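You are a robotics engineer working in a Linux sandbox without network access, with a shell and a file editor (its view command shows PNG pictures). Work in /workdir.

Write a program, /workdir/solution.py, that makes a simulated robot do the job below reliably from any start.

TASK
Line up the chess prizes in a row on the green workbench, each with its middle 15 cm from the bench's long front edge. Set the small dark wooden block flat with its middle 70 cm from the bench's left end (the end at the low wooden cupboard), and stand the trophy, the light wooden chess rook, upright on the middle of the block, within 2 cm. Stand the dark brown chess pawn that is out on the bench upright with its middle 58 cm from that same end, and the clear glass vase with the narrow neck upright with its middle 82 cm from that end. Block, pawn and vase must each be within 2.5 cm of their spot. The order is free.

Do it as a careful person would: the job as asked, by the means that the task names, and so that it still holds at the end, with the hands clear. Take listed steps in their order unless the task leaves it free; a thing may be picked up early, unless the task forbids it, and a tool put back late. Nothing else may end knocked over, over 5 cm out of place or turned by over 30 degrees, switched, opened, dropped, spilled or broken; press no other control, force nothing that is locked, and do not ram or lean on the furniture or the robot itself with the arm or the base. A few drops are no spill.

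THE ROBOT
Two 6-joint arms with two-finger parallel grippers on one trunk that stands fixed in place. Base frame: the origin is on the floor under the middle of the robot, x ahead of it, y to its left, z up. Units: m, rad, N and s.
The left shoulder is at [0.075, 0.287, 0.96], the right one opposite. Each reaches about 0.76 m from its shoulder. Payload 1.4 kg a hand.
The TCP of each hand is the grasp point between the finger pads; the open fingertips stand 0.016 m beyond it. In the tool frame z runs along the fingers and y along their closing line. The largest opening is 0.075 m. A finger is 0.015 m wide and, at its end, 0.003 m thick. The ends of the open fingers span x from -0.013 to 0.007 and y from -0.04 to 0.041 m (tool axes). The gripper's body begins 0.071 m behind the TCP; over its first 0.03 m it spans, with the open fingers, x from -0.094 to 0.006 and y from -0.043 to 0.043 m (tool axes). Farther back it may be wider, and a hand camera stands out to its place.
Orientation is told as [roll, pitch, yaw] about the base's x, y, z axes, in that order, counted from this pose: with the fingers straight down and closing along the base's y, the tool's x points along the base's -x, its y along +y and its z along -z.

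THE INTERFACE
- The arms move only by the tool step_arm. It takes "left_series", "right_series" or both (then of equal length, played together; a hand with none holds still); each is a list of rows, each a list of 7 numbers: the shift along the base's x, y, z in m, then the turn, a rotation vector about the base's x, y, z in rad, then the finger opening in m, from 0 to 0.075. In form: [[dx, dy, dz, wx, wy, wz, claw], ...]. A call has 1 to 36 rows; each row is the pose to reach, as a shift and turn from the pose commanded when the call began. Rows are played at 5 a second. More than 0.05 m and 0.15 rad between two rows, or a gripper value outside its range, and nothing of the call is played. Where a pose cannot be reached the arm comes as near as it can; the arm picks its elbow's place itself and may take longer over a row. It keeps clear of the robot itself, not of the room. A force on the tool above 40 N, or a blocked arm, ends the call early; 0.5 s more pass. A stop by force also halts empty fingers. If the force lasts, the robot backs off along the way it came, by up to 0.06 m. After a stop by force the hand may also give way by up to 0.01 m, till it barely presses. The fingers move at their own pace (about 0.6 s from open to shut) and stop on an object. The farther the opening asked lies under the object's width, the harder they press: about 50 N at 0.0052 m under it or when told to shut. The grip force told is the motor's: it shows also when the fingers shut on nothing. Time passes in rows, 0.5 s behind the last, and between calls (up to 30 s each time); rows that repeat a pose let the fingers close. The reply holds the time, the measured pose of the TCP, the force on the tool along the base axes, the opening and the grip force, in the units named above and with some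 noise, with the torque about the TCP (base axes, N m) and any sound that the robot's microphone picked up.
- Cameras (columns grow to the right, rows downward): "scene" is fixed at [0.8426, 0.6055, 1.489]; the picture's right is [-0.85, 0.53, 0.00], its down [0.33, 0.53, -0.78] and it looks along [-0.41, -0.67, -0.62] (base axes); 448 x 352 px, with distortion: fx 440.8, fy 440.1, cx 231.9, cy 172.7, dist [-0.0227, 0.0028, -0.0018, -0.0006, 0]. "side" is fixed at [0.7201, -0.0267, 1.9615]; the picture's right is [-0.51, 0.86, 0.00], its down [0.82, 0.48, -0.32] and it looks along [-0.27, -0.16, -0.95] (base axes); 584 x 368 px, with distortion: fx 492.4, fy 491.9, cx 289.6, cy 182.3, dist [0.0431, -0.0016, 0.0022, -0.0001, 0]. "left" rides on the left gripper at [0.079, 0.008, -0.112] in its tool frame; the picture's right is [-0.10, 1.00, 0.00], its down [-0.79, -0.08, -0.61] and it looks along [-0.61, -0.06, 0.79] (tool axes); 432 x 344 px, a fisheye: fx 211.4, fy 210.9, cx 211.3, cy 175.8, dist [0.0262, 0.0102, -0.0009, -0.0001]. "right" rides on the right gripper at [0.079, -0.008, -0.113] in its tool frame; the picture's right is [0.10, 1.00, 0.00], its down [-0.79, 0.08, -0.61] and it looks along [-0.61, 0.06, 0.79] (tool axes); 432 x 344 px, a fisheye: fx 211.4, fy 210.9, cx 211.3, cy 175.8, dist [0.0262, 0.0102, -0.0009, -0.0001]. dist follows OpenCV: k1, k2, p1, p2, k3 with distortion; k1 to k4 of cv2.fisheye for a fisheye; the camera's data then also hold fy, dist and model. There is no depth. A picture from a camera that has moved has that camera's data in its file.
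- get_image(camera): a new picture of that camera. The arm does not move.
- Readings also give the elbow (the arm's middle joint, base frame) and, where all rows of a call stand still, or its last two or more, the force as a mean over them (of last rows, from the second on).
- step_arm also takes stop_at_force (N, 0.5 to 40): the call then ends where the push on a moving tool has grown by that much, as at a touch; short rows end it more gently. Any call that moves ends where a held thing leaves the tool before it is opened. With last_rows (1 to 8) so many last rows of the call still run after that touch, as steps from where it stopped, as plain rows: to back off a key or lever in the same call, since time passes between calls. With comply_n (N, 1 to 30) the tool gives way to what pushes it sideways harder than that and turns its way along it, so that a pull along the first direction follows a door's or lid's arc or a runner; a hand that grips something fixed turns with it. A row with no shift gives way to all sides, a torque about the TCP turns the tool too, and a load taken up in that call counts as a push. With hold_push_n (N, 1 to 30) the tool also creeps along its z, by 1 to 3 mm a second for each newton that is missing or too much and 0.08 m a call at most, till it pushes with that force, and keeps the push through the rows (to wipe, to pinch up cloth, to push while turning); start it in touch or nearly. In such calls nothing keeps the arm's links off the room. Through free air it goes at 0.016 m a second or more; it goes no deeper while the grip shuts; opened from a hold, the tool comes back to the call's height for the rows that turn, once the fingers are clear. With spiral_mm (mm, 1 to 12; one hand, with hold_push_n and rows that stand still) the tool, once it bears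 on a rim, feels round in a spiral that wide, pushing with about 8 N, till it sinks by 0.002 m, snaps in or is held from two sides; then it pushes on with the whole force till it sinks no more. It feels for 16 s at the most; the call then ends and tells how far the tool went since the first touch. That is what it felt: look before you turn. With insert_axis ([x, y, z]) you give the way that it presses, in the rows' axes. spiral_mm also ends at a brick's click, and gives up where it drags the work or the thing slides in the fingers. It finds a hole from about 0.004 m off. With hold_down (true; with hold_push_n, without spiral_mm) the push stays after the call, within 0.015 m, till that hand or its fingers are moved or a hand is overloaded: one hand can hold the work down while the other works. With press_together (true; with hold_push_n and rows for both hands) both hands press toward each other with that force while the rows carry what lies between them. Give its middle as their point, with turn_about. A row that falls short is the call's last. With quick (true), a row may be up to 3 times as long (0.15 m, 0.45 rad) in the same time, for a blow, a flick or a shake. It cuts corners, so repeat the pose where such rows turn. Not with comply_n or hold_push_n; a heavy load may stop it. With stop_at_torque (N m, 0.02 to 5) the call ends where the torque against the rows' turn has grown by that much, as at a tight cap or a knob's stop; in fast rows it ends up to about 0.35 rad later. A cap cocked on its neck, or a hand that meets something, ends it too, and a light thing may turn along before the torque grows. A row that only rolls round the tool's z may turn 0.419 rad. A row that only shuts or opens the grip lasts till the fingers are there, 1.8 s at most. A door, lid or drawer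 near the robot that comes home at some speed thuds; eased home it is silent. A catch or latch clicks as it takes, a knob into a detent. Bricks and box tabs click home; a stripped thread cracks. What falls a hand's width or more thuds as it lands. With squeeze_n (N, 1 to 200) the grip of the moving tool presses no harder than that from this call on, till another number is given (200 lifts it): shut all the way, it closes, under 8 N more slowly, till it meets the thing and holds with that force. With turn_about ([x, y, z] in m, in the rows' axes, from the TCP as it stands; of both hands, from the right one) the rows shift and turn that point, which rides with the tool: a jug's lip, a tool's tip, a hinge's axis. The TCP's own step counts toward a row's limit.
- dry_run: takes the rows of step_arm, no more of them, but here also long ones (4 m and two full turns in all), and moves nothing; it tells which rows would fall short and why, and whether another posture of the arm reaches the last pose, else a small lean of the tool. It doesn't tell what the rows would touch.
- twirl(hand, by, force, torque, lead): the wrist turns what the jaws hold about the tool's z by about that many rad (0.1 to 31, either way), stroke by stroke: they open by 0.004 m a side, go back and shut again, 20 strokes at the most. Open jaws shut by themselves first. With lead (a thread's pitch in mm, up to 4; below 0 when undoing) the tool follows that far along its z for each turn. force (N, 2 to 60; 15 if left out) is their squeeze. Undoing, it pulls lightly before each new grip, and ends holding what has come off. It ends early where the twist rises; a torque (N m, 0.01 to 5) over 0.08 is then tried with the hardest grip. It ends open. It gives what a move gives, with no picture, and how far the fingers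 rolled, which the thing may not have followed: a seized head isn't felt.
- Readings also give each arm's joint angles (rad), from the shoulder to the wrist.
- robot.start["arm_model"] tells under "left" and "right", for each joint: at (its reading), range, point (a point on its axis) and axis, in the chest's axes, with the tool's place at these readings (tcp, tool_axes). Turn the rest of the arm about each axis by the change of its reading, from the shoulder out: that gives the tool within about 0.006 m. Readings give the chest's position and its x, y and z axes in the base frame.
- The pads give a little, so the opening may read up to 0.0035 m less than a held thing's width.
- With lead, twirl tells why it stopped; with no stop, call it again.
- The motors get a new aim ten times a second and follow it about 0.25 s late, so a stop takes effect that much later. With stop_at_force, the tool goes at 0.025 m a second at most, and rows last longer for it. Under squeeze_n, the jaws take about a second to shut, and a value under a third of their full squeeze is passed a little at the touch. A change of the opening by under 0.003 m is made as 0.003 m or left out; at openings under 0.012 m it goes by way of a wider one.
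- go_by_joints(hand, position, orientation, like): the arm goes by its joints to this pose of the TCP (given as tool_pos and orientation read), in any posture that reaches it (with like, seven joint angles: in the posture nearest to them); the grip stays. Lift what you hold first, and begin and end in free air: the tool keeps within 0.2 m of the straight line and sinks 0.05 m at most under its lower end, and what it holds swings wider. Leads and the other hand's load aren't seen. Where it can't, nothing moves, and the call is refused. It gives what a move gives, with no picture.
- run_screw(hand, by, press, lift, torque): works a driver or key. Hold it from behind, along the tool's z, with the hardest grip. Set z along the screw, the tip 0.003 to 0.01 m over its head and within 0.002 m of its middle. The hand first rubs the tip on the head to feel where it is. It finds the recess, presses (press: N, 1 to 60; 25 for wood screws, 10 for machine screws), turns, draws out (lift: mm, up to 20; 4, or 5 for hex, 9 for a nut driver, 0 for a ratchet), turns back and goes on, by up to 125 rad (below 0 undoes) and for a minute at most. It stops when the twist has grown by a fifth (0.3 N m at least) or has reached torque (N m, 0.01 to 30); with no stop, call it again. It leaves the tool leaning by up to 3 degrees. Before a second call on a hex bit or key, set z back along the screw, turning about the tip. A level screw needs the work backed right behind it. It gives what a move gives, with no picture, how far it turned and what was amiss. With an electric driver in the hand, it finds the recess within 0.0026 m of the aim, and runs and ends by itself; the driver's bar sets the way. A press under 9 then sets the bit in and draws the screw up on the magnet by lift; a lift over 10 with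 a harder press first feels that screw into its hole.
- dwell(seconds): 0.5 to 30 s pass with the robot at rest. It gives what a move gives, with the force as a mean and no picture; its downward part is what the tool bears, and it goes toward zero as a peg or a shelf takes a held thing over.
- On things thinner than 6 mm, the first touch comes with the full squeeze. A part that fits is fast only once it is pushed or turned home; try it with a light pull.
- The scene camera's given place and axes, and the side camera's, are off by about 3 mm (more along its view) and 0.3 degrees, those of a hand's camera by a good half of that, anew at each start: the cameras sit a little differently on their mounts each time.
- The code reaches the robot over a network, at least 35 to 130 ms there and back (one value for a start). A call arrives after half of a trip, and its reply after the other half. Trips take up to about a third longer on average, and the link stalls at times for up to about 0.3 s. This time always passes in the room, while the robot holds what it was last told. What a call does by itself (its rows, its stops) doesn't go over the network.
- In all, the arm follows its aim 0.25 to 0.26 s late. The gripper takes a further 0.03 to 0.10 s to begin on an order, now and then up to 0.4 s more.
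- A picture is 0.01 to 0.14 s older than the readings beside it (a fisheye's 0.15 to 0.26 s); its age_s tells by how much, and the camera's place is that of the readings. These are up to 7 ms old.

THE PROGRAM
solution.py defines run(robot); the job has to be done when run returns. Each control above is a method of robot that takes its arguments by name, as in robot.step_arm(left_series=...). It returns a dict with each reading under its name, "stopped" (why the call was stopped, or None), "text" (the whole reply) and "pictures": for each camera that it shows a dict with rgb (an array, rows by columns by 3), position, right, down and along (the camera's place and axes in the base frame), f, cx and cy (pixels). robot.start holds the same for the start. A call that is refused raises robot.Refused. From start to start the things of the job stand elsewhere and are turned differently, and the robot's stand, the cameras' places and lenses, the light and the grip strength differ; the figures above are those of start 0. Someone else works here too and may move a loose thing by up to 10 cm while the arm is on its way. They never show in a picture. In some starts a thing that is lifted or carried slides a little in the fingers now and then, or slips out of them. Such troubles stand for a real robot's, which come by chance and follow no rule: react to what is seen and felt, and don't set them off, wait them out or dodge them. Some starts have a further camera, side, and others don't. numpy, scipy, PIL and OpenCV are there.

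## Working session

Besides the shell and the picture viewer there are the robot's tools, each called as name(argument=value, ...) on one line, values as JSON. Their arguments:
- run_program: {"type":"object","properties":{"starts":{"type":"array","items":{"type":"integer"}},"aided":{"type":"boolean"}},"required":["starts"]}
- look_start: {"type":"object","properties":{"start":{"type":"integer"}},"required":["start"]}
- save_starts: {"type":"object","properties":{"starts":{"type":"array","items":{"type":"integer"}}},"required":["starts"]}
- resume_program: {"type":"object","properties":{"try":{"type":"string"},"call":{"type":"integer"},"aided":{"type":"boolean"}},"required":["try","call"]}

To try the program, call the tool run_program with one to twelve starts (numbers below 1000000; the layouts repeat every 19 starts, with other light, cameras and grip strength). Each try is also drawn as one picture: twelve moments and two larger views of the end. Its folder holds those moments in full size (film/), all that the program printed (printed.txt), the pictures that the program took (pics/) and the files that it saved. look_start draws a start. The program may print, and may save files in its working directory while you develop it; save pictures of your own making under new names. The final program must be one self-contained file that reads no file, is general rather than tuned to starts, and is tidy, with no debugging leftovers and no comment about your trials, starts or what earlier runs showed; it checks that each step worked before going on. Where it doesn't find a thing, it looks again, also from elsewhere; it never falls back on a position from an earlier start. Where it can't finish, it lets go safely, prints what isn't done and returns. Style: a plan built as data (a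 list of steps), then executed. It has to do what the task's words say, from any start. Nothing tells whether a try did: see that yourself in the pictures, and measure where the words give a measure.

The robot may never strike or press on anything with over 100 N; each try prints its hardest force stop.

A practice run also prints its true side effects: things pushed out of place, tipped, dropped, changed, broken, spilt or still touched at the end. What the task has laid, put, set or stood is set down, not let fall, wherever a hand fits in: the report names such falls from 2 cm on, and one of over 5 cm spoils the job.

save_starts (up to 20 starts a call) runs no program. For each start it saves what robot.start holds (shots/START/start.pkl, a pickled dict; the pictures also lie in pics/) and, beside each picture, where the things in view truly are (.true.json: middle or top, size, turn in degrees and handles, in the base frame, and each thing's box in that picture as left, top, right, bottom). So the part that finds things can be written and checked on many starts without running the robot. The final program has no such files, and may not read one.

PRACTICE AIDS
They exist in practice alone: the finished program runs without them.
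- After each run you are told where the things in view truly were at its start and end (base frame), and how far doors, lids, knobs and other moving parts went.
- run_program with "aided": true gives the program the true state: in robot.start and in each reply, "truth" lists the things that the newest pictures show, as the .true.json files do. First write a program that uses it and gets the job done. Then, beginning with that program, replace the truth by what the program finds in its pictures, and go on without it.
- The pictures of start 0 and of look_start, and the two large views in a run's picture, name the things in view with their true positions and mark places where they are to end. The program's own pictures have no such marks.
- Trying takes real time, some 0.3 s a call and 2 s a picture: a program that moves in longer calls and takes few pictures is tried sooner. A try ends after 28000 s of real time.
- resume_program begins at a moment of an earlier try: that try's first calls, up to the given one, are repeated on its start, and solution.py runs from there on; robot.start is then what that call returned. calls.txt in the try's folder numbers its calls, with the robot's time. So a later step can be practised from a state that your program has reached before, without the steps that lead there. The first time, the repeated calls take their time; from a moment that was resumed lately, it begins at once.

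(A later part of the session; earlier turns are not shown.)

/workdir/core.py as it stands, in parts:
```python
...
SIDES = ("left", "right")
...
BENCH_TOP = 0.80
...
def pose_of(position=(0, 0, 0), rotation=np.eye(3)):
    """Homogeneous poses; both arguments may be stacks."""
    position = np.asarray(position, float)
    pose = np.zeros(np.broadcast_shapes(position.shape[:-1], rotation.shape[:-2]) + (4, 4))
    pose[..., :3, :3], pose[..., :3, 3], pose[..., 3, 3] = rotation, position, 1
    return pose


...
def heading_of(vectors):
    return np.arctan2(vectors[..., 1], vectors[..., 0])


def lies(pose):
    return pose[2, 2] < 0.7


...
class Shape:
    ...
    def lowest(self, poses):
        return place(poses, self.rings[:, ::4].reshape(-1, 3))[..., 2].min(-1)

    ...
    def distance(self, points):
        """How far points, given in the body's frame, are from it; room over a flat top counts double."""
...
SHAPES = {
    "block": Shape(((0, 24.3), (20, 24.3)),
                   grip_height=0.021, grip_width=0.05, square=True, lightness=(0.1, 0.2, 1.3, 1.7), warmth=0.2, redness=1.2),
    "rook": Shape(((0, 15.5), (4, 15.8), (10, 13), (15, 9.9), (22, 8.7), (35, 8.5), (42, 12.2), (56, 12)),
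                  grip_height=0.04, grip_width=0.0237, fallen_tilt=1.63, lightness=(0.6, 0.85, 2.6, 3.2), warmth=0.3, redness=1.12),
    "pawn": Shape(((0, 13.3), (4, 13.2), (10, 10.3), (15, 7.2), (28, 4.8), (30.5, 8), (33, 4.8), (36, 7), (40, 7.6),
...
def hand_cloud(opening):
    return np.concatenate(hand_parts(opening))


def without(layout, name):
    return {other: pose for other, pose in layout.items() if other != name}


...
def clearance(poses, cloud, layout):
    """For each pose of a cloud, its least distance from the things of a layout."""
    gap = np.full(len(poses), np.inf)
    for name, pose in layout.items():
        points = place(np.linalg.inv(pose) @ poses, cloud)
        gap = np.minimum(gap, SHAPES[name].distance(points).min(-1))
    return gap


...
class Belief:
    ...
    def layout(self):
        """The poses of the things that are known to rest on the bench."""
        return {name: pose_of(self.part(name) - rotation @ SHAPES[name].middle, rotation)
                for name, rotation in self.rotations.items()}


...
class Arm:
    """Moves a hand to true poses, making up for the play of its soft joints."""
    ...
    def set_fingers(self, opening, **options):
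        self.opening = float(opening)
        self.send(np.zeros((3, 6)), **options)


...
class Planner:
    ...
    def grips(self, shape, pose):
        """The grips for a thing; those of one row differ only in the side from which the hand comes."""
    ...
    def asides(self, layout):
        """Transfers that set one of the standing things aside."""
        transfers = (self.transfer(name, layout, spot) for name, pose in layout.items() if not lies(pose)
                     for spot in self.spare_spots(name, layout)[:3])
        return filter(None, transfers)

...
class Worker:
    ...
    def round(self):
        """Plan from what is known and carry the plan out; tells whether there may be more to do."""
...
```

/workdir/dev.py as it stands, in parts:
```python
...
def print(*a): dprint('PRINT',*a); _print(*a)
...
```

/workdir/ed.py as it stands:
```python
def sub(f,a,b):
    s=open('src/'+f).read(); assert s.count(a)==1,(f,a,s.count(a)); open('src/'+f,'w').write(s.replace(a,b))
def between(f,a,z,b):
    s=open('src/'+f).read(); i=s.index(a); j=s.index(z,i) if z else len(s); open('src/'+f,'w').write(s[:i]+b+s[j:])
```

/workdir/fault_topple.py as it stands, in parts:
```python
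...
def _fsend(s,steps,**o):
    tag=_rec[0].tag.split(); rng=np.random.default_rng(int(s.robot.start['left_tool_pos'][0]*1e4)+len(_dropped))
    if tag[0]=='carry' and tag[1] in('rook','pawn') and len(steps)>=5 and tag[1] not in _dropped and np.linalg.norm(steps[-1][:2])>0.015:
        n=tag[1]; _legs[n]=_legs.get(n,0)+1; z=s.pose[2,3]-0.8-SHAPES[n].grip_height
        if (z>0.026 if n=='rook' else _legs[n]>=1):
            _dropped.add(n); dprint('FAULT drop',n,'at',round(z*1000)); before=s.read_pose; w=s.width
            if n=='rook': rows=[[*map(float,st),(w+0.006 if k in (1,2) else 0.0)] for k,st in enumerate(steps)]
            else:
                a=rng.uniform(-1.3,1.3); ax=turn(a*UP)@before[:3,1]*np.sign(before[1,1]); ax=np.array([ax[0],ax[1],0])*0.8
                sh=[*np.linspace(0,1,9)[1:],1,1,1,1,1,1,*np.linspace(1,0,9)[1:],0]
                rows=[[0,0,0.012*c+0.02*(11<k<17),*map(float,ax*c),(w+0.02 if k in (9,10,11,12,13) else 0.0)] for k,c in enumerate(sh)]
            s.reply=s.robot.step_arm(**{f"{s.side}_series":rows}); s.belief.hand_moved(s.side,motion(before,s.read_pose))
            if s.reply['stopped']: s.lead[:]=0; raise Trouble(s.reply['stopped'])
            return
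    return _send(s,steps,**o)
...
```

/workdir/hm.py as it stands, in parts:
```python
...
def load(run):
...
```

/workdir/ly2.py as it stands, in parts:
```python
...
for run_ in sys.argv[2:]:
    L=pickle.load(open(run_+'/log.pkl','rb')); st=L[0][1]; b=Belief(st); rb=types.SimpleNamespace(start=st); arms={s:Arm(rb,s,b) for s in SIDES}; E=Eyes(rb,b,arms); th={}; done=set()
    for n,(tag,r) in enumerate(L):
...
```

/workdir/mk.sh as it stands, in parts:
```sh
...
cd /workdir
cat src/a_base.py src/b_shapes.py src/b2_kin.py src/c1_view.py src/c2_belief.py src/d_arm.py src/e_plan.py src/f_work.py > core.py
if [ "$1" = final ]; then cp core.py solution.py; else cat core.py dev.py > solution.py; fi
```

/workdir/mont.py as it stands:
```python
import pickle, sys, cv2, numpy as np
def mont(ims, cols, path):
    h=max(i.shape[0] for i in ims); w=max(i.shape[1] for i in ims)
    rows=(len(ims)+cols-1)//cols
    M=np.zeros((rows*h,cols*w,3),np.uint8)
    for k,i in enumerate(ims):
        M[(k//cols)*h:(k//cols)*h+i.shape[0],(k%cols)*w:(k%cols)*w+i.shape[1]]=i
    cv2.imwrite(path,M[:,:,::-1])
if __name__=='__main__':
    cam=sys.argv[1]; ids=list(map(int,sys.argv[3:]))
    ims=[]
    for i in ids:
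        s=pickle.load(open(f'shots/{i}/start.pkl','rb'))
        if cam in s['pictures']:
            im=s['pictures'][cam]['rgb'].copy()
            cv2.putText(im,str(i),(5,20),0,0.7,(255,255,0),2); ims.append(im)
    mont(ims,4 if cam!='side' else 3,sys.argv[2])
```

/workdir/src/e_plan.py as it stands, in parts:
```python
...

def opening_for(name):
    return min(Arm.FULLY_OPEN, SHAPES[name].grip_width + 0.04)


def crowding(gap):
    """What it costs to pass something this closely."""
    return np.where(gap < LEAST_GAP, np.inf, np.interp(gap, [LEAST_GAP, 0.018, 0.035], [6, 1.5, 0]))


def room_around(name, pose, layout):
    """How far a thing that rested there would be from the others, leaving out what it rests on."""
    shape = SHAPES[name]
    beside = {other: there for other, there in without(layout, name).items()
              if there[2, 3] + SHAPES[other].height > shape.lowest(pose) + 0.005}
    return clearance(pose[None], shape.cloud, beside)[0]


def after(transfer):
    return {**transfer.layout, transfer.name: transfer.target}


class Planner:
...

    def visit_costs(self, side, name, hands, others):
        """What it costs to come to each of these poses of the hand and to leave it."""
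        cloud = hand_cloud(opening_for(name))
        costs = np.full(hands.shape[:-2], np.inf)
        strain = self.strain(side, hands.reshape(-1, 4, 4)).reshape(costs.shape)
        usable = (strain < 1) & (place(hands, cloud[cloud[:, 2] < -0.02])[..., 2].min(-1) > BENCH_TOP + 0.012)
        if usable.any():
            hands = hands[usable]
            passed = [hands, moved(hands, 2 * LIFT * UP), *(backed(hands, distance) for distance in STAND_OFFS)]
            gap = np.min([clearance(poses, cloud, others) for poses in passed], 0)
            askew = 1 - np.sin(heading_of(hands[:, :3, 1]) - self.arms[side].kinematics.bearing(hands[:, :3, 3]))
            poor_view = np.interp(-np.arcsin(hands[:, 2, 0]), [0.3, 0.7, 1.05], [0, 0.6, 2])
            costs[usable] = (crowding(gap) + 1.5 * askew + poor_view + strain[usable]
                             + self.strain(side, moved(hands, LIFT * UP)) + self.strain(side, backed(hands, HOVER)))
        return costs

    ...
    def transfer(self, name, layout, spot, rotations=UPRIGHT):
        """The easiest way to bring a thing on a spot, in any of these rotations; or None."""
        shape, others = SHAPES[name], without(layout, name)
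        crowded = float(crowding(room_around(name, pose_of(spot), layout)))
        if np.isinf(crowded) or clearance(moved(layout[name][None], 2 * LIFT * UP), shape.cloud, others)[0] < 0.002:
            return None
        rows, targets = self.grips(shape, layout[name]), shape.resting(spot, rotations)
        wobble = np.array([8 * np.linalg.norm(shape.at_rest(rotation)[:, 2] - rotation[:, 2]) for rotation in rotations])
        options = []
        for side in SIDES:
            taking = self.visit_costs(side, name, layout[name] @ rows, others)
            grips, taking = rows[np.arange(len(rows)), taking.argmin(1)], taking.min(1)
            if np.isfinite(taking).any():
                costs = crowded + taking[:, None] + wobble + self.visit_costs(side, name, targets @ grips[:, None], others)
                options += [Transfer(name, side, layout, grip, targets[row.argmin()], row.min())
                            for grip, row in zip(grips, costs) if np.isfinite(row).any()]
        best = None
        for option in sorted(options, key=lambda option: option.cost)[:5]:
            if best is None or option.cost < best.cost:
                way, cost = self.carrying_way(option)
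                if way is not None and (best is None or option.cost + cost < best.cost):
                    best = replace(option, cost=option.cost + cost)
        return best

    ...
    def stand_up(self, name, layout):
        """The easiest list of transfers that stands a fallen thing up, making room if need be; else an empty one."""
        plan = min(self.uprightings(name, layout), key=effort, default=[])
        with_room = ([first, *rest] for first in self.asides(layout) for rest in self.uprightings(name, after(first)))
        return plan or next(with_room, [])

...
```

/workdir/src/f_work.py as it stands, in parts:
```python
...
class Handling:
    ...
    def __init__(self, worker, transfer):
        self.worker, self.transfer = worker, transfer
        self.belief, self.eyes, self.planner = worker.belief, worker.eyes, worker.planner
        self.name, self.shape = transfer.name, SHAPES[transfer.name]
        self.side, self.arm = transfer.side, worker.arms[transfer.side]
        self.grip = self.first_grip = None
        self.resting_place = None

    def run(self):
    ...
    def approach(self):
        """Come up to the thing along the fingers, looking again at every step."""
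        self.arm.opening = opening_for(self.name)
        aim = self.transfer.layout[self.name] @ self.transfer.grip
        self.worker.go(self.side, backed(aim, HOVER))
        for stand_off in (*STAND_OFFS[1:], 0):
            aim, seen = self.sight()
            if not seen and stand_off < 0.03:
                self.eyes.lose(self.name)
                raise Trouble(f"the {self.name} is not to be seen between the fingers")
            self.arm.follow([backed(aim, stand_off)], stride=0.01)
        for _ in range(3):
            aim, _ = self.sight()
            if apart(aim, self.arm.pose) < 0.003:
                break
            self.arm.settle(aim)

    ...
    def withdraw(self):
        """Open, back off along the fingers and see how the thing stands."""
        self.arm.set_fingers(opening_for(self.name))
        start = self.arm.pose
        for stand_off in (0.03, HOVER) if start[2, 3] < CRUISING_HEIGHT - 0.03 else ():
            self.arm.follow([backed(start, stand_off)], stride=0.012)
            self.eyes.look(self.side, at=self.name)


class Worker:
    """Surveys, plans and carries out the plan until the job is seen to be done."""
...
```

run_program(starts=[54,56,57,58], aided=true)

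```text
start 54: the program ran to its end; ended at 199 s after 176 calls; force stops 0; side effects: rook tipped; picture: runs/015_start54/film.png
truly, at the start (base frame, m): walnut plinth middle [0.471, -0.256, 0.81], turned 77.0 degrees; workbench front strip top [0.475, -0.2, 0.8], turned -90.0 degrees; chess rook middle [0.498, -0.123, 0.828], turned 77.0 degrees; walnut plinth top top [0.471, -0.256, 0.819], turned 65.0 degrees; chess pawn middle [0.506, 0.334, 0.824], turned -98.0 degrees; bud vase middle [0.579, -0.255, 0.875], turned 177.0 degrees
truly, at the end (base frame, m): walnut plinth middle [0.502, 0.004, 0.81], turned 120.0 degrees; workbench front strip top [0.475, -0.2, 0.8], turned -90.0 degrees; chess rook middle [0.483, -0.04, 0.814], turned 92.0 degrees; walnut plinth top top [0.502, 0.004, 0.819], turned 108.0 degrees; chess pawn middle [0.502, 0.12, 0.824], turned -113.0 degrees; bud vase middle [0.503, -0.121, 0.875], turned -168.0 degrees
truly, parts that move: right turn button turns from 0 (shut) to 90 (open) degrees: -0 at the start, -0 to -0 on the way, -0 at the end; blue motor shaft turns from 0 (shut) to 360 (open) degrees: 0 at the start, 0 to 0 on the way, 0 at the end; left turn button turns from 0 (shut) to 90 (open) degrees: 0 at the start, 0 to 0 on the way, 0 at the end; left outlet switch turns from -12 (shut) to 12 (open) degrees: -12 at the start, -12 to -12 on the way, -12 at the end
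Looking and planning anew: the rook slipped out
Not done: the rook is not in its place

start 56: the program ran to its end; ended at 349 s after 278 calls; force stops 0; side effects: none; picture: runs/015_start56/film.png
truly, at the start (base frame, m): walnut plinth middle [0.417, -0.123, 0.81], turned -33.0 degrees; workbench front strip top [0.475, -0.2, 0.8], turned -90.0 degrees; chess rook middle [0.39, 0.069, 0.828], turned -36.0 degrees; walnut plinth top top [0.417, -0.123, 0.819], turned -45.0 degrees; chess pawn middle [0.522, 0.318, 0.824], turned 107.0 degrees; bud vase middle [0.538, -0.337, 0.875], turned 29.0 degrees; big cardboard offcut middle [0.695, 0.119, 0.802], turned -88.0 degrees
truly, at the end (base frame, m): walnut plinth middle [0.498, -0.008, 0.81], turned -61.0 degrees; workbench front strip top [0.475, -0.2, 0.8], turned -90.0 degrees; chess rook middle [0.498, -0.009, 0.848], turned 99.0 degrees; walnut plinth top top [0.498, -0.008, 0.819], turned -73.0 degrees; chess pawn middle [0.504, 0.113, 0.824], turned 77.0 degrees; bud vase middle [0.504, -0.125, 0.875], turned 44.0 degrees
truly, parts that move: right turn button turns from 0 (shut) to 90 (open) degrees: -0 at the start, -0 to -0 on the way, -0 at the end; blue motor shaft turns from 0 (shut) to 360 (open) degrees: 0 at the start, 0 to 0 on the way, 0 at the end; left turn button turns from 0 (shut) to 90 (open) degrees: 0 at the start, 0 to 0 on the way, 0 at the end; left outlet switch turns from -12 (shut) to 12 (open) degrees: -12 at the start, -12 to -12 on the way, -12 at the end
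Looking and planning anew: the rook is not where it was
Looking and planning anew: the rook slipped out
Done: block, rook, pawn and vase stand in their places.

start 57: the program ran to its end; ended at 401 s after 321 calls; force stops 0; side effects: none; picture: runs/015_start57/film.png
truly, at the start (base frame, m): walnut plinth middle [0.441, -0.279, 0.81], turned 34.0 degrees; workbench front strip top [0.475, -0.2, 0.8], turned -90.0 degrees; chess rook middle [0.375, -0.046, 0.828], turned 9.0 degrees; walnut plinth top top [0.441, -0.279, 0.819], turned 22.0 degrees; chess pawn middle [0.459, 0.188, 0.824], turned -120.0 degrees; bud vase middle [0.548, -0.302, 0.875], turned 177.0 degrees
truly, at the end (base frame, m): walnut plinth middle [0.506, 0.003, 0.81], turned 66.0 degrees; workbench front strip top [0.475, -0.2, 0.8], turned -90.0 degrees; chess rook middle [0.508, 0.005, 0.848], turned 94.0 degrees; walnut plinth top top [0.506, 0.003, 0.819], turned 54.0 degrees; chess pawn middle [0.508, 0.119, 0.824], turned -120.0 degrees; bud vase middle [0.506, -0.119, 0.875], turned -168.0 degrees
truly, parts that move: right turn button turns from 0 (shut) to 90 (open) degrees: -0 at the start, -0 to -0 on the way, -0 at the end; blue motor shaft turns from 0 (shut) to 360 (open) degrees: 0 at the start, 0 to 0 on the way, 0 at the end; left turn button turns from 0 (shut) to 90 (open) degrees: 0 at the start, 0 to 0 on the way, 0 at the end
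Looking and planning anew: the rook is not where it was
Looking and planning anew: the rook slipped out
Done: block, rook, pawn and vase stand in their places.

start 58: the program ran to its end; ended at 964 s after 508 calls; force stops 0; side effects: rook tipped; picture: runs/015_start58/film.png
truly, at the start (base frame, m): walnut plinth middle [0.474, -0.184, 0.81], turned 129.0 degrees; workbench front strip top [0.475, -0.15, 0.8], turned -90.0 degrees; chess rook middle [0.39, -0.037, 0.828], turned -155.0 degrees; walnut plinth top top [0.474, -0.184, 0.819], turned 117.0 degrees; chess pawn middle [0.431, 0.179, 0.824], turned -106.0 degrees; bud vase middle [0.563, -0.297, 0.875], turned 61.0 degrees
truly, at the end (base frame, m): walnut plinth middle [0.504, 0.049, 0.81], turned 164.0 degrees; workbench front strip top [0.475, -0.15, 0.8], turned -90.0 degrees; chess rook middle [0.501, 0.014, 0.825], turned -46.0 degrees; walnut plinth top top [0.504, 0.049, 0.819], turned 152.0 degrees; chess pawn middle [0.501, 0.167, 0.824], turned 86.0 degrees; bud vase middle [0.505, -0.07, 0.875], turned 91.0 degrees
truly, parts that move: blue motor shaft turns from 0 (shut) to 360 (open) degrees: 0 at the start, 0 to 0 on the way, 0 at the end; right turn button turns from 0 (shut) to 90 (open) degrees: -0 at the start, -0 to -0 on the way, -0 at the end; left turn button turns from 0 (shut) to 90 (open) degrees: 0 at the start, 0 to 0 on the way, 0 at the end
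Looking and planning anew: the rook slipped out
Looking and planning anew: the rook is not where it was
Looking and planning anew: the rook is not to be seen between the fingers
Looking and planning anew: the rook is not to be seen between the fingers
Looking and planning anew: the fingers did not close on the rook as they should
Looking and planning anew: the rook is not to be seen between the fingers
Looking and planning anew: the rook is not to be seen between the fingers
Looking and planning anew: the rook is not to be seen between the fingers
Looking and planning anew: the rook is not to be seen between the fingers
Looking and planning anew: the rook is not to be seen between the fingers
Looking and planning anew: the rook is not to be seen between the fingers
Looking and planning anew: the rook is not where it was
Looking and planning anew: the pawn slipped out
Looking and planning anew: the rook is not where it was
Not done: the rook is not in its place
```

```bash
cd /workdir; for k in 54 56 57 58; do echo == $k; grep -E '^(PLAN|PRINT|FAULT)' runs/015_start$k/dbg.txt | cut -c1-220| head -14; done; echo; sed -n '/FAULT drop rook/,$p' runs/015_start57/dbg.txt | sed 's/ | bench.*//' | cut -c1-190 | head -90
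```

```text
== 54
PLAN block r L30 y-14>30 c1.9 | rook r L30 y15>30 c2.2 | pawn l L20 y-0>-15 c0.8 | vase r L30 y-0>15 c1.4
FAULT drop rook at 34
PRINT Looking and planning anew: the rook slipped out
PLAN pawn l L20 y-0>-15 c0.8 | vase r L35 y-0>15 c1.9
FAULT drop pawn at 14
PLAN 
PRINT Not done: the rook is not in its place
== 56
PLAN block r L30 y57>30 c1.3 | rook l L30 y-30>-30 c2.1 | pawn l L15 y0>-30 c0.6 | vase r L25 y0>15 c1.3
PRINT Looking and planning anew: the rook is not where it was
PLAN rook r L35 y15>30 c2.3 | pawn l L15 y0>-30 c0.7 | vase r L30 y0>15 c1.3
FAULT drop rook at 33
PRINT Looking and planning anew: the rook slipped out
PLAN rook r L45>-48 y40>150 c3.3
PLAN rook l L30 y-45>-30 c1.9 | pawn l L15 y0>-30 c0.7 | vase r L30 y0>15 c1.3
FAULT drop pawn at 9
PRINT Done: block, rook, pawn and vase stand in their places.
== 57
PLAN block r L40 y34>60 c2.8 | rook l L35 y-45>-30 c2.4 | pawn l L20 y-15>-15 c0.4 | vase r L25 y0>15 c1.2
PRINT Looking and planning anew: the rook is not where it was
PLAN rook r L35 y30>30 c2.3 | pawn l L20 y-15>-15 c0.4 | vase r L25 y-0>15 c1.2
FAULT drop rook at 34
PRINT Looking and planning anew: the rook slipped out
PLAN rook r L35>35 y42>90 c3.0 | rook r L-35>58 y90>-15 c4.5
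PLAN rook r L35 y15>30 c2.6 | pawn l L20 y-15>-15 c0.4 | vase r L25 y0>15 c1.2
FAULT drop pawn at 13
PRINT Done: block, rook, pawn and vase stand in their places.
== 58
PLAN block r L40 y40>75 c2.7 | rook l L30 y-45>-30 c2.2 | pawn l L15 y-15>-15 c0.3 | vase r L30 y-0>30 c1.4
FAULT drop rook at 33
PRINT Looking and planning anew: the rook slipped out
PLAN rook l L30 y-15>-30 c11.1 | pawn l L15 y-15>-15 c0.3 | vase r L30 y-0>30 c1.4
PRINT Looking and planning anew: the rook is not where it was
PLAN rook r L40 y45>45 c9.4 | pawn l L15 y-15>-15 c0.3 | vase r L30 y-0>30 c1.4
PRINT Looking and planning anew: the rook is not to be seen between the fingers
PLAN rook r L25 y60>45 c4.9 | rook l L30 y-45>-30 c2.1 | pawn l L15 y-15>-15 c0.3 | vase r L30 y0>30 c1.4
PRINT Looking and planning anew: the rook is not to be seen between the fingers
PLAN rook r L25 y60>45 c4.8 | rook l L30 y-45>-30 c2.1 | pawn l L15 y-15>-15 c0.3 | vase r L30 y0>30 c1.4
PRINT Looking and planning anew: the fingers did not close on the rook as they should
PLAN rook r L30 y75>45 c6.1 | rook l L30 y-45>-30 c2.1 | pawn l L15 y-15>-15 c0.3 | vase r L30 y0>30 c1.4
PRINT Looking and planning anew: the rook is not to be seen between the fingers
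PLAN rook r L25 y75>45 c6.0 | rook l L30 y-45>-30 c2.1 | pawn l L15 y-15>-15 c0.3 | vase r L30 y0>30 c1.4

FAULT drop rook at 34
-- set_down rook t 118.9
-- withdraw rook t 118.9
97 look right r:- r*:0.23 r*:0.98 r*:0.38 r*:0.64 r*:0.50 b:1.00 | b[-1 -2  0] r[-3  2  0]L42(t93)
99 look right b:1.00 r:1.00 p:0.97 | b[-1 -2  0] p[0 2 0] r[-3  1  0]L42(t93)
PRINT Looking and planning anew: the rook slipped out
PLAN rook r L35>35 y42>90 c3.0 | rook r L-35>58 y90>-15 c4.5
101 look scene v:0.78 r:0.99 b:0.78 p:0.90 | b[-1 -2  0] p[0 2 0] r[-2  2  0]L44(t93) v[0 4 0]
-- approach rook t 139.4
103 look right v:0.40 r:1.00 b:0.94 | b[-1 -1  0] r[-1  1  0]L45(t93) v[0 4 0]
105 look right r:0.99 | r[-1  1  0]L45(t93)
107 look right r:1.00 | r[-1  2  0]L45(t93)
109 look right r:1.00 | r[-1  2  0]L45(t93)
111 look right r:1.00 | r[0 2 0]L45(t93)
-- grasp rook t 149.8
119 held rH:0.95 b:0.42 w 24.0 change (array([-0.,  1., -1.]), array([-0., -0., -1.])) z 16 true dz -6 dxy [0. 2.] tilt 93
-- carry rook t 158.9
122 held rH:0.95 b:0.62 w 24.0 change (array([ 0.,  1., -0.]), array([ 0., -0., -0.])) z 28 true dz 6 dxy [0. 1.] tilt 93
124 held rH:0.96 b:0.72 w 24.0 change (array([ 0.,  1., -0.]), array([ 0., -0., -0.])) z 29 true dz 8 dxy [1. 1.] tilt 93
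127 held rH:0.91 w 24.0 change (array([ 0.,  1., -0.]), array([ 0., -0., -0.])) z 28 true dz 7 dxy [1. 1.] tilt 93
129 held rH:0.90 b:0.43 w 24.0 change (array([ 0.,  1., -0.]), array([ 0., -0., -0.])) z 30 true dz 9 dxy [1. 1.] tilt 93
131 held rH:0.81 b:0.56 w 24.0 change (array([ 0.,  1., -0.]), array([ 0., -0., -0.])) z 28 true dz 8 dxy [1. 1.] tilt 93
-- set_down rook t 171.6
-- withdraw rook t 179.1
141 look right r:1.00 | r[1 1 0]L88(t93)
143 look right r:0.99 | r[1 1 0]L89(t93)
145 look scene v:0.82 b:0.84 r:0.99 p:0.89 | b[-1 -1  0] p[0 3 0] r[1 2 0]L89(t93) v[0 4 0]
-- approach rook t 189.3
147 look right r:0.97 v:0.82 | r[1 1 0]L89(t93) v[0 4 0]
149 look right r:0.91 v:0.83 b:0.91 | b[ 0 -1  0] r[1 1 0]L88(t93) v[0 5 0]
151 look right r:0.94 v:0.74 b:0.81 | b[ 0 -1  0] r[2 1 0]L88(t93) v[0 5 0]
153 look right r:1.00 v:0.65 b:0.76 | b[ 0 -1  0] r[2 1 0]L89(t93) v[0 5 0]
155 look right r:0.94 v:0.51 | r[2 1 0]L89(t93) v[0 5 0]
-- grasp rook t 202.3
164 held rH:0.88 v:0.46 w 24.0 change (array([-0., -1.,  0.]), array([ 0.,  0., -0.])) z 16 true dz -4 dxy [3. 2.] tilt 93
-- carry rook t 212.4
167 held rH:0.93 v:0.62 w 24.0 change (array([-0., -1., -1.]), array([ 0.,  0., -0.])) z 25 true dz 2 dxy [3. 3.] tilt 94
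169 held rH:0.92 v:0.75 b:0.76 w 24.0 change (array([-0., -1., -2.]), array([ 0.,  0., -0.])) z 52 true dz 31 dxy [3. 2.] tilt 93
171 held rH:0.93 v:0.75 b:- w 24.0 change (array([ 0., -0., -2.]), array([ 0.,  0., -0.])) z 48 true dz 31 dxy [4. 1.] tilt 85
173 held rH:0.94 v:0.66 w 24.0 change (array([ 0., -0., -2.]), array([ 0.,  0., -0.])) z 42 true dz 23 dxy [3. 2.] tilt 74
175 held rH:0.98 w 24.0 change (array([ 1., -0., -2.]), array([ 0., -0.,  0.])) z 37 true dz 19 dxy [3. 1.] tilt 63
177 held rH:0.95 w 24.0 change (array([ 1., -0., -1.]), array([ 0., -0.,  0.])) z 32 true dz 16 dxy [3. 0.] tilt 51
179 held rH:0.94 b:0.99 w 24.0 change (array([ 1., -0., -1.]), array([ 0., -0.,  0.])) z 27 true dz 14 dxy [2. 1.] tilt 39
181 held rH:0.87 b:0.90 w 24.0 change (array([ 1., -0., -0.]), array([ 0., -0.,  0.])) z 21 true dz 11 dxy [2. 0.] tilt 26
183 held rH:0.76 b:0.66 w 24.0 change (array([ 1., -0., -0.]), array([ 0., -0.,  0.])) z 17 true dz 12 dxy [1. 2.] tilt 13
185 held rH:0.30 rH:0.21 rH:0.42 rH:0.14 rH:0.33 b:0.51 w 24.0 change (array([ 0., -0.,  0.]), array([-0., -0., -0.])) z 13 true dz 13 dxy [1. 2.] tilt 0
-- set_down rook t 234.8
-- withdraw rook t 239.4
192 look right r:0.71 r*:0.70 r*:0.33 r*:0.45 r*:0.30 r*:0.21 | r[4 1 0]
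194 look right r:0.67 r*:0.77 r*:0.59 r*:0.44 r*:0.50 r*:0.58 | r[2 1 0]
PLAN rook r L35 y15>30 c2.6 | pawn l L20 y-15>-15 c0.4 | vase r L25 y0>15 c1.2
196 look scene v:0.78 b:0.83 r:0.79 r*:0.79 r*:0.30 r*:0.32 r*:0.54 r*:0.26 p:0.92 | b[-1 -1  0] p[0 2 0] r[1 2 0] v[-1  5  0]
-- approach rook t 251.0
198 look right r:1.00 | r[0 2 0]
200 look right r:0.97 | r[0 2 0]
202 look right r:0.99 | r[0 2 0]
204 look right r:0.99 | r[1 2 0]
206 look right r:0.86 | r[1 2 0]
-- grasp rook t 260.8
208 held rH:0.76 b:0.63 w 23.0 change (array([1., 0., 0.]), array([ 0., -0.,  0.])) z -0 true dz 0 dxy [1. 1.] tilt 0
-- carry rook t 264.0
210 held rH:0.77 rH:0.69 rH:0.82 b:0.73 w 23.0 change (array([-0., -0., -0.]), array([ 0., -0.,  0.])) z 12 true dz 11 dxy [1. 1.] tilt 1
212 held rH:0.83 b:0.85 w 23.0 change (array([-1., -0.,  1.]), array([ 0., -0.,  0.])) z 11 true dz 11 dxy [1. 1.] tilt 0
214 held rH:0.79 b:0.99 w 23.0 change (array([ 0.,  0., -1.]), array([ 0., -0.,  0.])) z 12 true dz 12 dxy [1. 1.] tilt 0
216 held rH:0.81 b:0.98 w 23.0 change (array([ 0.,  0., -1.]), array([ 0., -0.,  0.])) z 12 true dz 12 dxy [1. 1.] tilt 0
218 held rH:0.80 b:1.00 w 23.0 change (array([ 0.,  0., -1.]), array([-0., -0., -0.])) z 11 true dz 10 dxy [0. 1.] tilt 1
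220 held rH:0.78 b:0.96 w 23.0 change (array([ 1.,  0., -1.]), array([-0., -0.,  0.])) z 29 true dz 29 dxy [1. 1.] tilt 1
223 held rH:0.74 rH:0.66 rH:0.72 b:0.86 w 23.0 change (array([ 0.,  0., -1.]), array([-0., -0.,  0.])) z 30 true dz 30 dxy [0. 0.] tilt 1
225 held rH:0.73 b:1.00 w 23.0 change (array([-0., -0., -0.]), array([0., 0., 0.])) z 35 true dz 34 dxy [-1.  0.] tilt 0
-- set_down rook t 280.9
-- withdraw rook t 286.7
233 look right r:0.82 r*:0.80 r*:0.46 r*:0.37 r*:0.40 r*:0.26 b:0.96 | b[0 0 0] r[1 1 0]
235 look right r:0.86 b:0.96 p:0.99 | b[0 0 0] p[0 3 0] r[1 1 0]
237 look scene v:0.85 r:0.61 r*:0.61 r*:0.48 r*:0.45 r*:0.38 r*:0.44 r*:0.61 r*:0.48 r*:0.45 r*:0.38 r*:0.44 p:0.91 | p[0 3 0] v[-1  5  0]
-- approach pawn t 92.3
239 look left p:0.99 r:0.89 b:0.93 | b[0 0 0] p[0 2 0] r[1 1 0]
241 look left p:1.00 b:0.93 | b[0 0 0] p[0 2 0]
243 look left p:1.00 b:0.94 | b[0 0 0] p[0 2 0]
245 look left p:1.00 | p[0 2 0]
247 look left p:1.00 | p[0 2 0]
252 look left p:1.00 | p[0 2 0]
-- grasp pawn t 311.6
254 held pH:0.72 pH:0.65 pH:0.67 b:0.96 w 15.1 change (array([ 1., -1.,  0.]), array([ 0., -1., -0.])) z 1 true dz 0 dxy [-1.  4.] tilt 1
-- carry pawn t 314.6
256 held pH:0.72 pH:0.67 pH:0.67 b:0.97 w 15.1 change (array([ 0., -0., -0.]), array([ 0., -0.,  0.])) z 12 true dz 11 dxy [0. 3.] tilt 1
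FAULT drop pawn at 13
260 held pH:0.72 pH:0.65 pH:0.65 b:0.95 w 15.1 change (array([ 1., -0., -0.]), array([ 0., -1.,  0.])) z 11 true dz 9 dxy [0. 2.] tilt 2
262 held pH:0.72 pH:0.58 pH:0.65 b:0.96 w 15.1 change (array([ 1., -0., -0.]), array([ 0., -1.,  0.])) z 13 true dz 11 dxy [-1.  2.] tilt 3
-- set_down pawn t 323.9
-- withdraw pawn t 330.6
```

```bash
cd /workdir; cat > pv.py <<'E'
# pv.py RUN idx... : raw pictures
import pickle,sys,numpy as np,cv2
from mont import mont
ims=[]
for a in sys.argv[1:]:
    run_,ids=a.split(':'); L=pickle.load(open('runs/'+run_+'/log.pkl','rb'))
    for i in map(int,ids.split(',')):
        (c,p),=L[i][1]['pictures'].items(); im=p['rgb'].copy(); cv2.putText(im,f'{run_[-3:]} {i} {L[i][0]}',(5,20),0,.6,(255,255,0),2); ims.append(im)
mont(ims,4,'v/p.png')
E
for k in 54 58; do sed -n '/FAULT drop rook/,$p' runs/015_start$k/dbg.txt | sed 's/ | bench.*//' | cut -c1-190 | head -22; done
```

```text
FAULT drop rook at 34
-- set_down rook t 100.0
-- withdraw rook t 100.0
93 look right r:0.24 r*:0.26 r*:0.56 r*:0.37 r*:0.93 r*:0.42 b:0.97 | b[-3 -2  0] r[-4 -2  0]L-178(t93)
95 look right r:0.92 b:0.97 v:0.45 | b[-3 -2  0] r[-4 -2  0]L-179(t93) v[-3 -2  0]
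PRINT Looking and planning anew: the rook slipped out
PLAN pawn l L20 y-0>-15 c0.8 | vase r L35 y-0>15 c1.9
97 look scene v:0.88 r:0.87 b:0.81 | b[-3 -2  0] r[-4 -2  0]L180(t93) v[-3 -2  0]
-- approach pawn t 19.7
99 look left p:1.00 b:0.96 | b[-3 -2  0] p[-4  0  0]
101 look left p:1.00 | p[-4  0  0]
103 look left p:1.00 | p[-4  0  0]
105 look left p:1.00 | p[-4  0  0]
107 look left p:0.99 | p[-4  0  0]
111 look left p:0.99 | p[-4  0  0]
-- grasp pawn t 123.5
113 held pH:0.79 w 15.4 change (array([1., 1., 0.]), array([ 0., -0.,  0.])) z 0 true dz 0 dxy [-4. -1.] tilt 0
-- carry pawn t 126.4
115 held pH:0.79 w 15.4 change (array([ 0., -0., -0.]), array([-0., -0.,  0.])) z 13 true dz 12 dxy [-3. -1.] tilt 0
FAULT drop pawn at 14
119 held pH:0.79 b:0.60 w 15.4 change (array([ 0.,  0., -0.]), array([ 0., -0.,  0.])) z 10 true dz 9 dxy [-4. -1.] tilt 1
121 held pH:0.79 b:0.89 w 15.4 change (array([ 0.,  0., -0.]), array([ 0., -0.,  0.])) z 16 true dz 16 dxy [-3. -0.] tilt 0
FAULT drop rook at 33
85 held rH:- rH:- rH:- rH:- rH:- b:0.89 w 9.4 change None z 35 true dz -6 dxy [ 6. -3.] tilt 63
-- set_down rook t 103.2
-- withdraw rook t 103.2
89 look left r:0.44 r*:0.16 r*:0.48 r*:0.40 r*:0.44 r*:0.46 r*:0.16 r*:0.48 r*:0.40 r*:0.44 r*:0.46 b:0.84 | b[0 0 0]
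91 look left r:0.42 r*:0.27 r*:0.53 r*:0.42 r*:0.53 r*:0.37 r*:0.27 r*:0.53 r*:0.42 r*:0.53 r*:0.37 b:0.76 | b[0 0 0]
PRINT Looking and planning anew: the rook slipped out
PLAN rook l L30 y-15>-30 c11.1 | pawn l L15 y-15>-15 c0.3 | vase r L30 y-0>30 c1.4
93 look scene v:0.89 r:0.81 r*:0.80 r*:0.81 r*:0.79 r*:0.74 r*:0.76 b:0.62 | b[1 1 0] r[2 8 3](t63) v[-1  1  0]
PRINT Looking and planning anew: the rook is not where it was
PLAN rook r L40 y45>45 c9.4 | pawn l L15 y-15>-15 c0.3 | vase r L30 y-0>30 c1.4
94 look scene v:0.90 r:0.78 r*:0.82 r*:0.81 r*:0.79 r*:0.77 r*:0.77 b:0.63 | b[1 1 0] r[1 6 3](t63) v[-1  1  0]
-- approach rook t 73.5
96 look right r:0.35 r*:0.35 r*:0.52 r*:0.43 r*:0.42 r*:0.44 r*:0.35 r*:0.52 r*:0.43 r*:0.42 r*:0.44 | 
98 look right r:0.31 r*:0.34 r*:0.62 r*:0.42 r*:0.47 r*:0.37 r*:0.34 r*:0.62 r*:0.42 r*:0.47 r*:0.37 | 
100 look right r:0.27 r*:0.21 r*:0.46 r*:0.44 r*:0.46 r*:0.41 r*:0.21 r*:0.46 r*:0.44 r*:0.46 r*:0.41 | 
-- withdraw rook t 177.8
103 look right b:0.64 r*:0.34 r*:0.46 r*:0.39 r*:0.37 r*:0.37 | b[1 1 0]
105 look right b:0.77 r*:0.33 r*:0.46 r*:0.42 r*:0.44 r*:0.48 | b[1 0 0]
PRINT Looking and planning anew: the rook is not to be seen between the fingers
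107 look scene v:0.90 b:0.84 r*:0.79 r*:0.78 r*:0.81 r*:0.77 r*:0.76 | b[1 0 0] r[0 3 3](t63) v[-1  1  0]
109 look left p:0.99 r:0.47 r*:0.43 r*:0.73 r*:0.47 r*:0.75 r*:0.45 r*:0.43 r*:0.73 r*:0.47 r*:0.75 r*:0.45 b:0.91 | b[1 1 0] p[1 1 0]
```

```bash
cd /workdir; python pv.py 015_start54:93,95 015_start58:89,91,96,100,103,109
```

```text
(no output)
```

View /workdir/v/p.png

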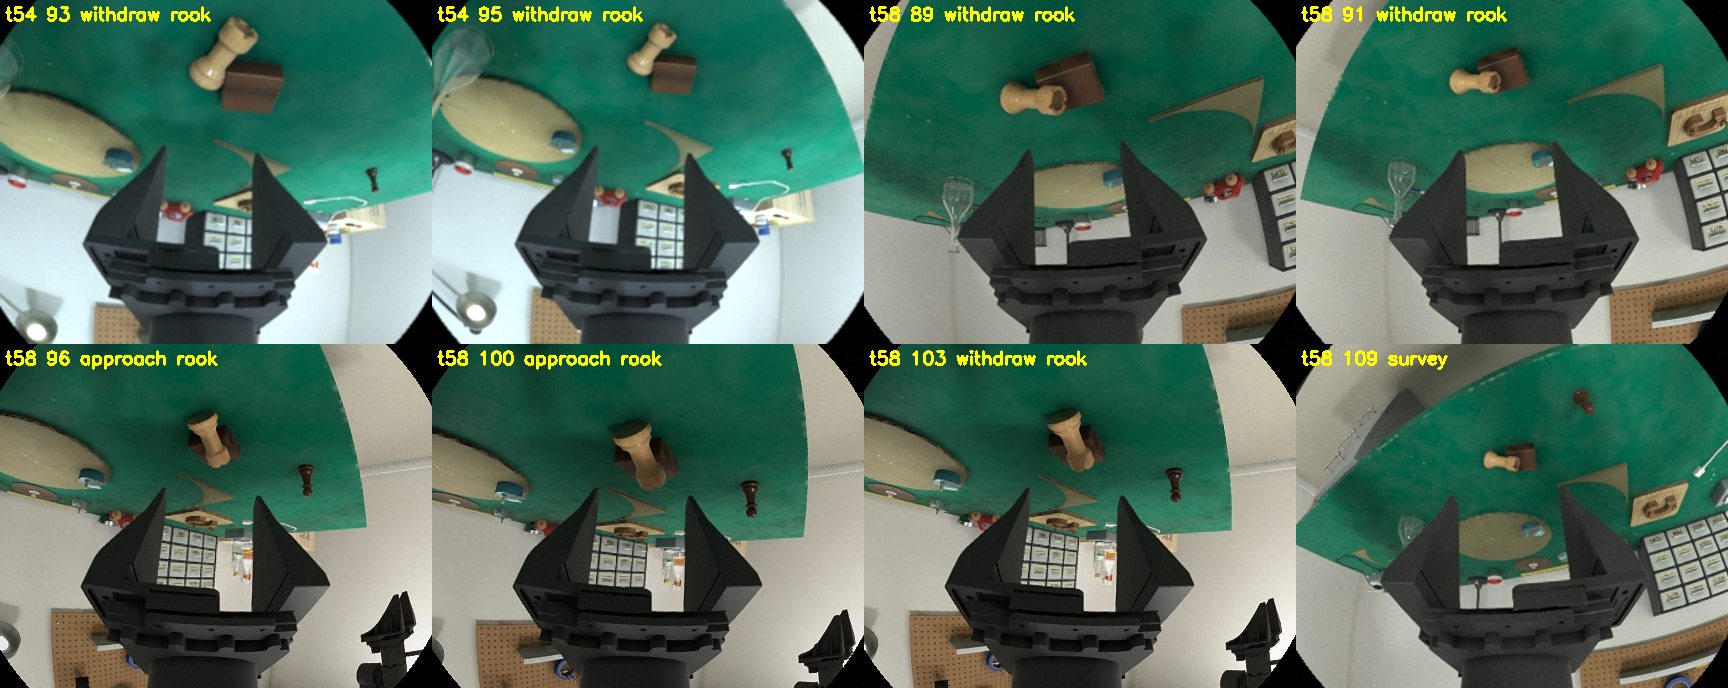

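```bash
cd /workdir; export OMP_NUM_THREADS=1; python - <<'E'
from ed import *
between('e_plan.py','def opening_for','def crowding','''def opening_for(name, layout):
    return min(Arm.FULLY_OPEN, SHAPES[name].grip_width + (0.024 if lies(layout[name]) else 0.04))


''')
sub('e_plan.py','''    def visit_costs(self, side, name, hands, others):
        """What it costs to come to each of these poses of the hand and to leave it."""
        cloud = hand_cloud(opening_for(name))
''','''    def visit_costs(self, side, name, hands, layout):
        """What it costs to come to each of these poses of the hand, opened for a thing, and to leave it."""
        cloud, others = hand_cloud(opening_for(name, layout)), without(layout, name)
''')
between('e_plan.py','        shape, others = SHAPES[name], without(layout, name)\n        crowded','        rows, targets','''        shape, crowded = SHAPES[name], float(crowding(room_around(name, pose_of(spot), layout)))
        if np.isinf(crowded) or bears_another(name, layout):
            return None
''')
sub('e_plan.py','layout[name] @ rows, others)','layout[name] @ rows, layout)')
sub('e_plan.py','grips[:, None], others)','grips[:, None], layout)')
sub('e_plan.py','''def after(transfer):''','''def bears_another(name, layout):
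    return name == "block" and any(SHAPES[other].lowest(pose) > BENCH_TOP + 0.01 for other, pose in layout.items())


def after(transfer):''')
sub('f_work.py','''        self.arm.opening = opening_for(self.name)
''','''        self.arm.opening = self.opening
''')
sub('f_work.py','self.arm.set_fingers(opening_for(self.name))','self.arm.set_fingers(self.opening)')
sub('f_work.py','''        self.grip = self.first_grip = None
        self.resting_place = None
''','''        self.opening = opening_for(self.name, transfer.layout)
        self.grip = self.first_grip = self.resting_place = None
''')
E
./mk.sh; cat > t54.py <<'E'
from tfall import *
L=pickle.load(open(sys.argv[1]+'/log.pkl','rb')); W=Worker(types.SimpleNamespace(start=L[0][1])); b=W.belief
b.state,b.spread,b.rotations,b.edges_seen=L[int(sys.argv[2])][1]['_belief']
print(' | '.join(map(dd,W.planner.stand_up('rook',b.layout))))
E
python t54.py runs/015_start54 97 & (timeout 500 python tfall.py 1 $(seq 0 18) > v/f1.txt 2>&1 & timeout 500 python tfall.py 2 $(seq 0 18) > v/f2.txt 2>&1; wait); wait; cat v/f1.txt v/f2.txt | awk '$7<30 || /NONE/' | grep -E 'room (-?[0-9]|[12][0-9]) |NONE'
```

```text
8 rook [0.54 0.07] h139 room 23 19s rook l L30 y-41 > L-50 y90 t14 c8.4
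11 rook [0.46 0.02] h48 room 21 25s rook r L30 y48 > L30 y90 t93 c2.1 | rook l L45 y270 > L-48 y210 t0 c4.4
18 rook [0.5  0.04] h8 room 2 2s NONE
1 rook [0.55 0.09] h-39 room 15 2s block r L25 y46 > L25 y45 t0 c6.2 | rook l L25 y-39 > L25 y240 t93 c4.4 | rook r L45 y60 > L-48 y165 t0 c5.6
2 rook [0.42 0.09] h-141 room 12 4s block l L20 y-61 > L20 y-45 t0 c2.1 | rook r L40 y39 > L-47 y165 t7 c5.8
3 rook [0.53 0.03] h-34 room 2 2s NONE
4 rook [0.54 0.12] h-1 room 22 1s block l L40 y-66 > L40 y-45 t0 c2.9 | rook l L25 y-1 > L25 y240 t93 c4.0 | rook l L40 y60 > L-47 y90 t7 c6.8
12 rook [0.53 0.01] h-161 room 13 2s block r L30 y67 > L30 y45 t0 c2.0 | rook l L45 y19 > L-48 y240 t0 c7.0
```

```bash
cd /workdir; export OMP_NUM_THREADS=1; cat >> t54.py <<'E'
P=W.planner; lay=b.layout; np.set_printoptions(precision=3,suppress=True,linewidth=200)
print({n:p[:3,3] for n,p in lay.items()},room_around('rook',lay['rook'],lay), np.degrees(heading_of(lay['block'][:3,0])))
for n in('rook','block'):
    rows=P.grips(SHAPES[n],lay[n]); H=lay[n]@rows
    for s in SIDES: print(n,s,P.visit_costs(s,n,H,lay).T.round(1))
    cloud=hand_cloud(opening_for(n,lay)); print((1000*clearance(H.reshape(-1,4,4),cloud,without(lay,n))).reshape(H.shape[:2]).T.round())
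print([dd(t) for t in P.asides(lay)])
E
python t54.py runs/015_start54 97
```

```text
{'vase': array([ 0.576, -0.257,  0.8  ]), 'pawn': array([0.502, 0.334, 0.8  ]), 'block': array([0.499, 0.002, 0.8  ]), 'rook': array([ 0.507, -0.042,  0.816])} 0.0014897981535046609 118.87856886161275
rook left [[inf inf inf inf inf inf inf inf inf inf inf inf inf inf inf inf inf inf inf inf inf inf inf inf inf inf inf inf inf inf inf inf inf inf inf inf inf inf]]
rook right [[inf inf inf inf inf inf inf inf inf inf inf inf inf inf inf inf inf inf inf inf inf inf inf inf inf inf inf inf inf inf inf inf inf inf inf inf inf inf]]
[[5. 0. 5. 0. 4. 0. 4. 0. 4. 0. 4. 0. 5. 0. 5. 0. 6. 0. 6. 0. 5. 0. 4. 0. 3. 0. 2. 0. 1. 0. 1. 0. 0. 0. 0. 0. 0. 0.]]
block left [[inf inf inf inf inf inf inf inf inf inf inf]
 [inf inf inf inf inf inf inf inf inf inf inf]
 [inf inf inf inf inf inf inf inf inf inf inf]
 [inf inf inf inf inf inf inf inf inf inf inf]]
block right [[inf inf inf inf inf inf inf inf inf inf inf]
 [inf inf inf inf inf inf inf inf inf inf inf]
 [inf inf inf inf inf inf inf inf inf inf inf]
 [inf inf inf inf inf inf inf inf inf inf inf]]
[[7. 6. 6. 6. 5. 5. 4. 3. 2. 0. 0.]
 [0. 0. 0. 0. 0. 0. 0. 0. 0. 0. 0.]
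 [0. 0. 0. 0. 0. 0. 0. 0. 0. 0. 0.]
 [4. 3. 2. 1. 0. 0. 0. 0. 0. 0. 0.]]
['vase r L35 y-0 > L35 y15 t0 c1.2', 'vase r L35 y-0 > L35 y0 t0 c1.2', 'vase r L35 y-0 > L35 y15 t0 c1.3', 'pawn l L15 y-0 > L15 y15 t0 c0.1', 'pawn l L15 y-0 > L15 y0 t0 c0.1', 'pawn l L15 y-0 > L15 y15 t0 c0.2']
```

```bash
cd /workdir; export OMP_NUM_THREADS=1; python - <<'E'
from ed import *
sub('b_shapes.py','''its least distance from the things of a layout."""''','''its least distance from the things of a layout; a fallen one may be brushed."""''')
sub('b_shapes.py','SHAPES[name].distance(points).min(-1))','SHAPES[name].distance(points).min(-1) + 0.005 * lies(pose))')
s=open('fault_topple.py').read()
s=s.replace("""                sh=[*np.linspace(0,1,9)[1:],1,1,1,1,1,1,*np.linspace(1,0,9)[1:],0]
                rows=[[0,0,0.012*c+0.02*(11<k<17),*map(float,ax*c),(w+0.02 if k in (9,10,11,12,13) else 0.0)] for k,c in enumerate(sh)]""",
"""                sh=[*np.linspace(0,1,9)[1:],*10*[1],*np.linspace(1,0,9)[1:],0]
                rows=[[0,0,0.004*c+0.03*(14<k<24),*map(float,ax*c),(0.05 if 9<k<19 else 0.0)] for k,c in enumerate(sh)]""")
s=s.replace("np.sign(before[1,1]); ax=np.array([ax[0],ax[1],0])*0.8","np.sign(before[1,1]); ax=np.array([ax[0],ax[1],0])*0.9").replace("rng.uniform(-1.3,1.3)","rng.uniform(-.8,.8)")
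open('fault_topple.py','w').write(s)
E
./mk.sh; python t54.py runs/015_start54 97 | head -1;  cat core.py dev.py fault_topple.py > solution.py
```

```text
block r L15 y29 > L15 y45 t0 c12.2 | rook r L45 y1 > L-48 y-75 t0 c3.5
```

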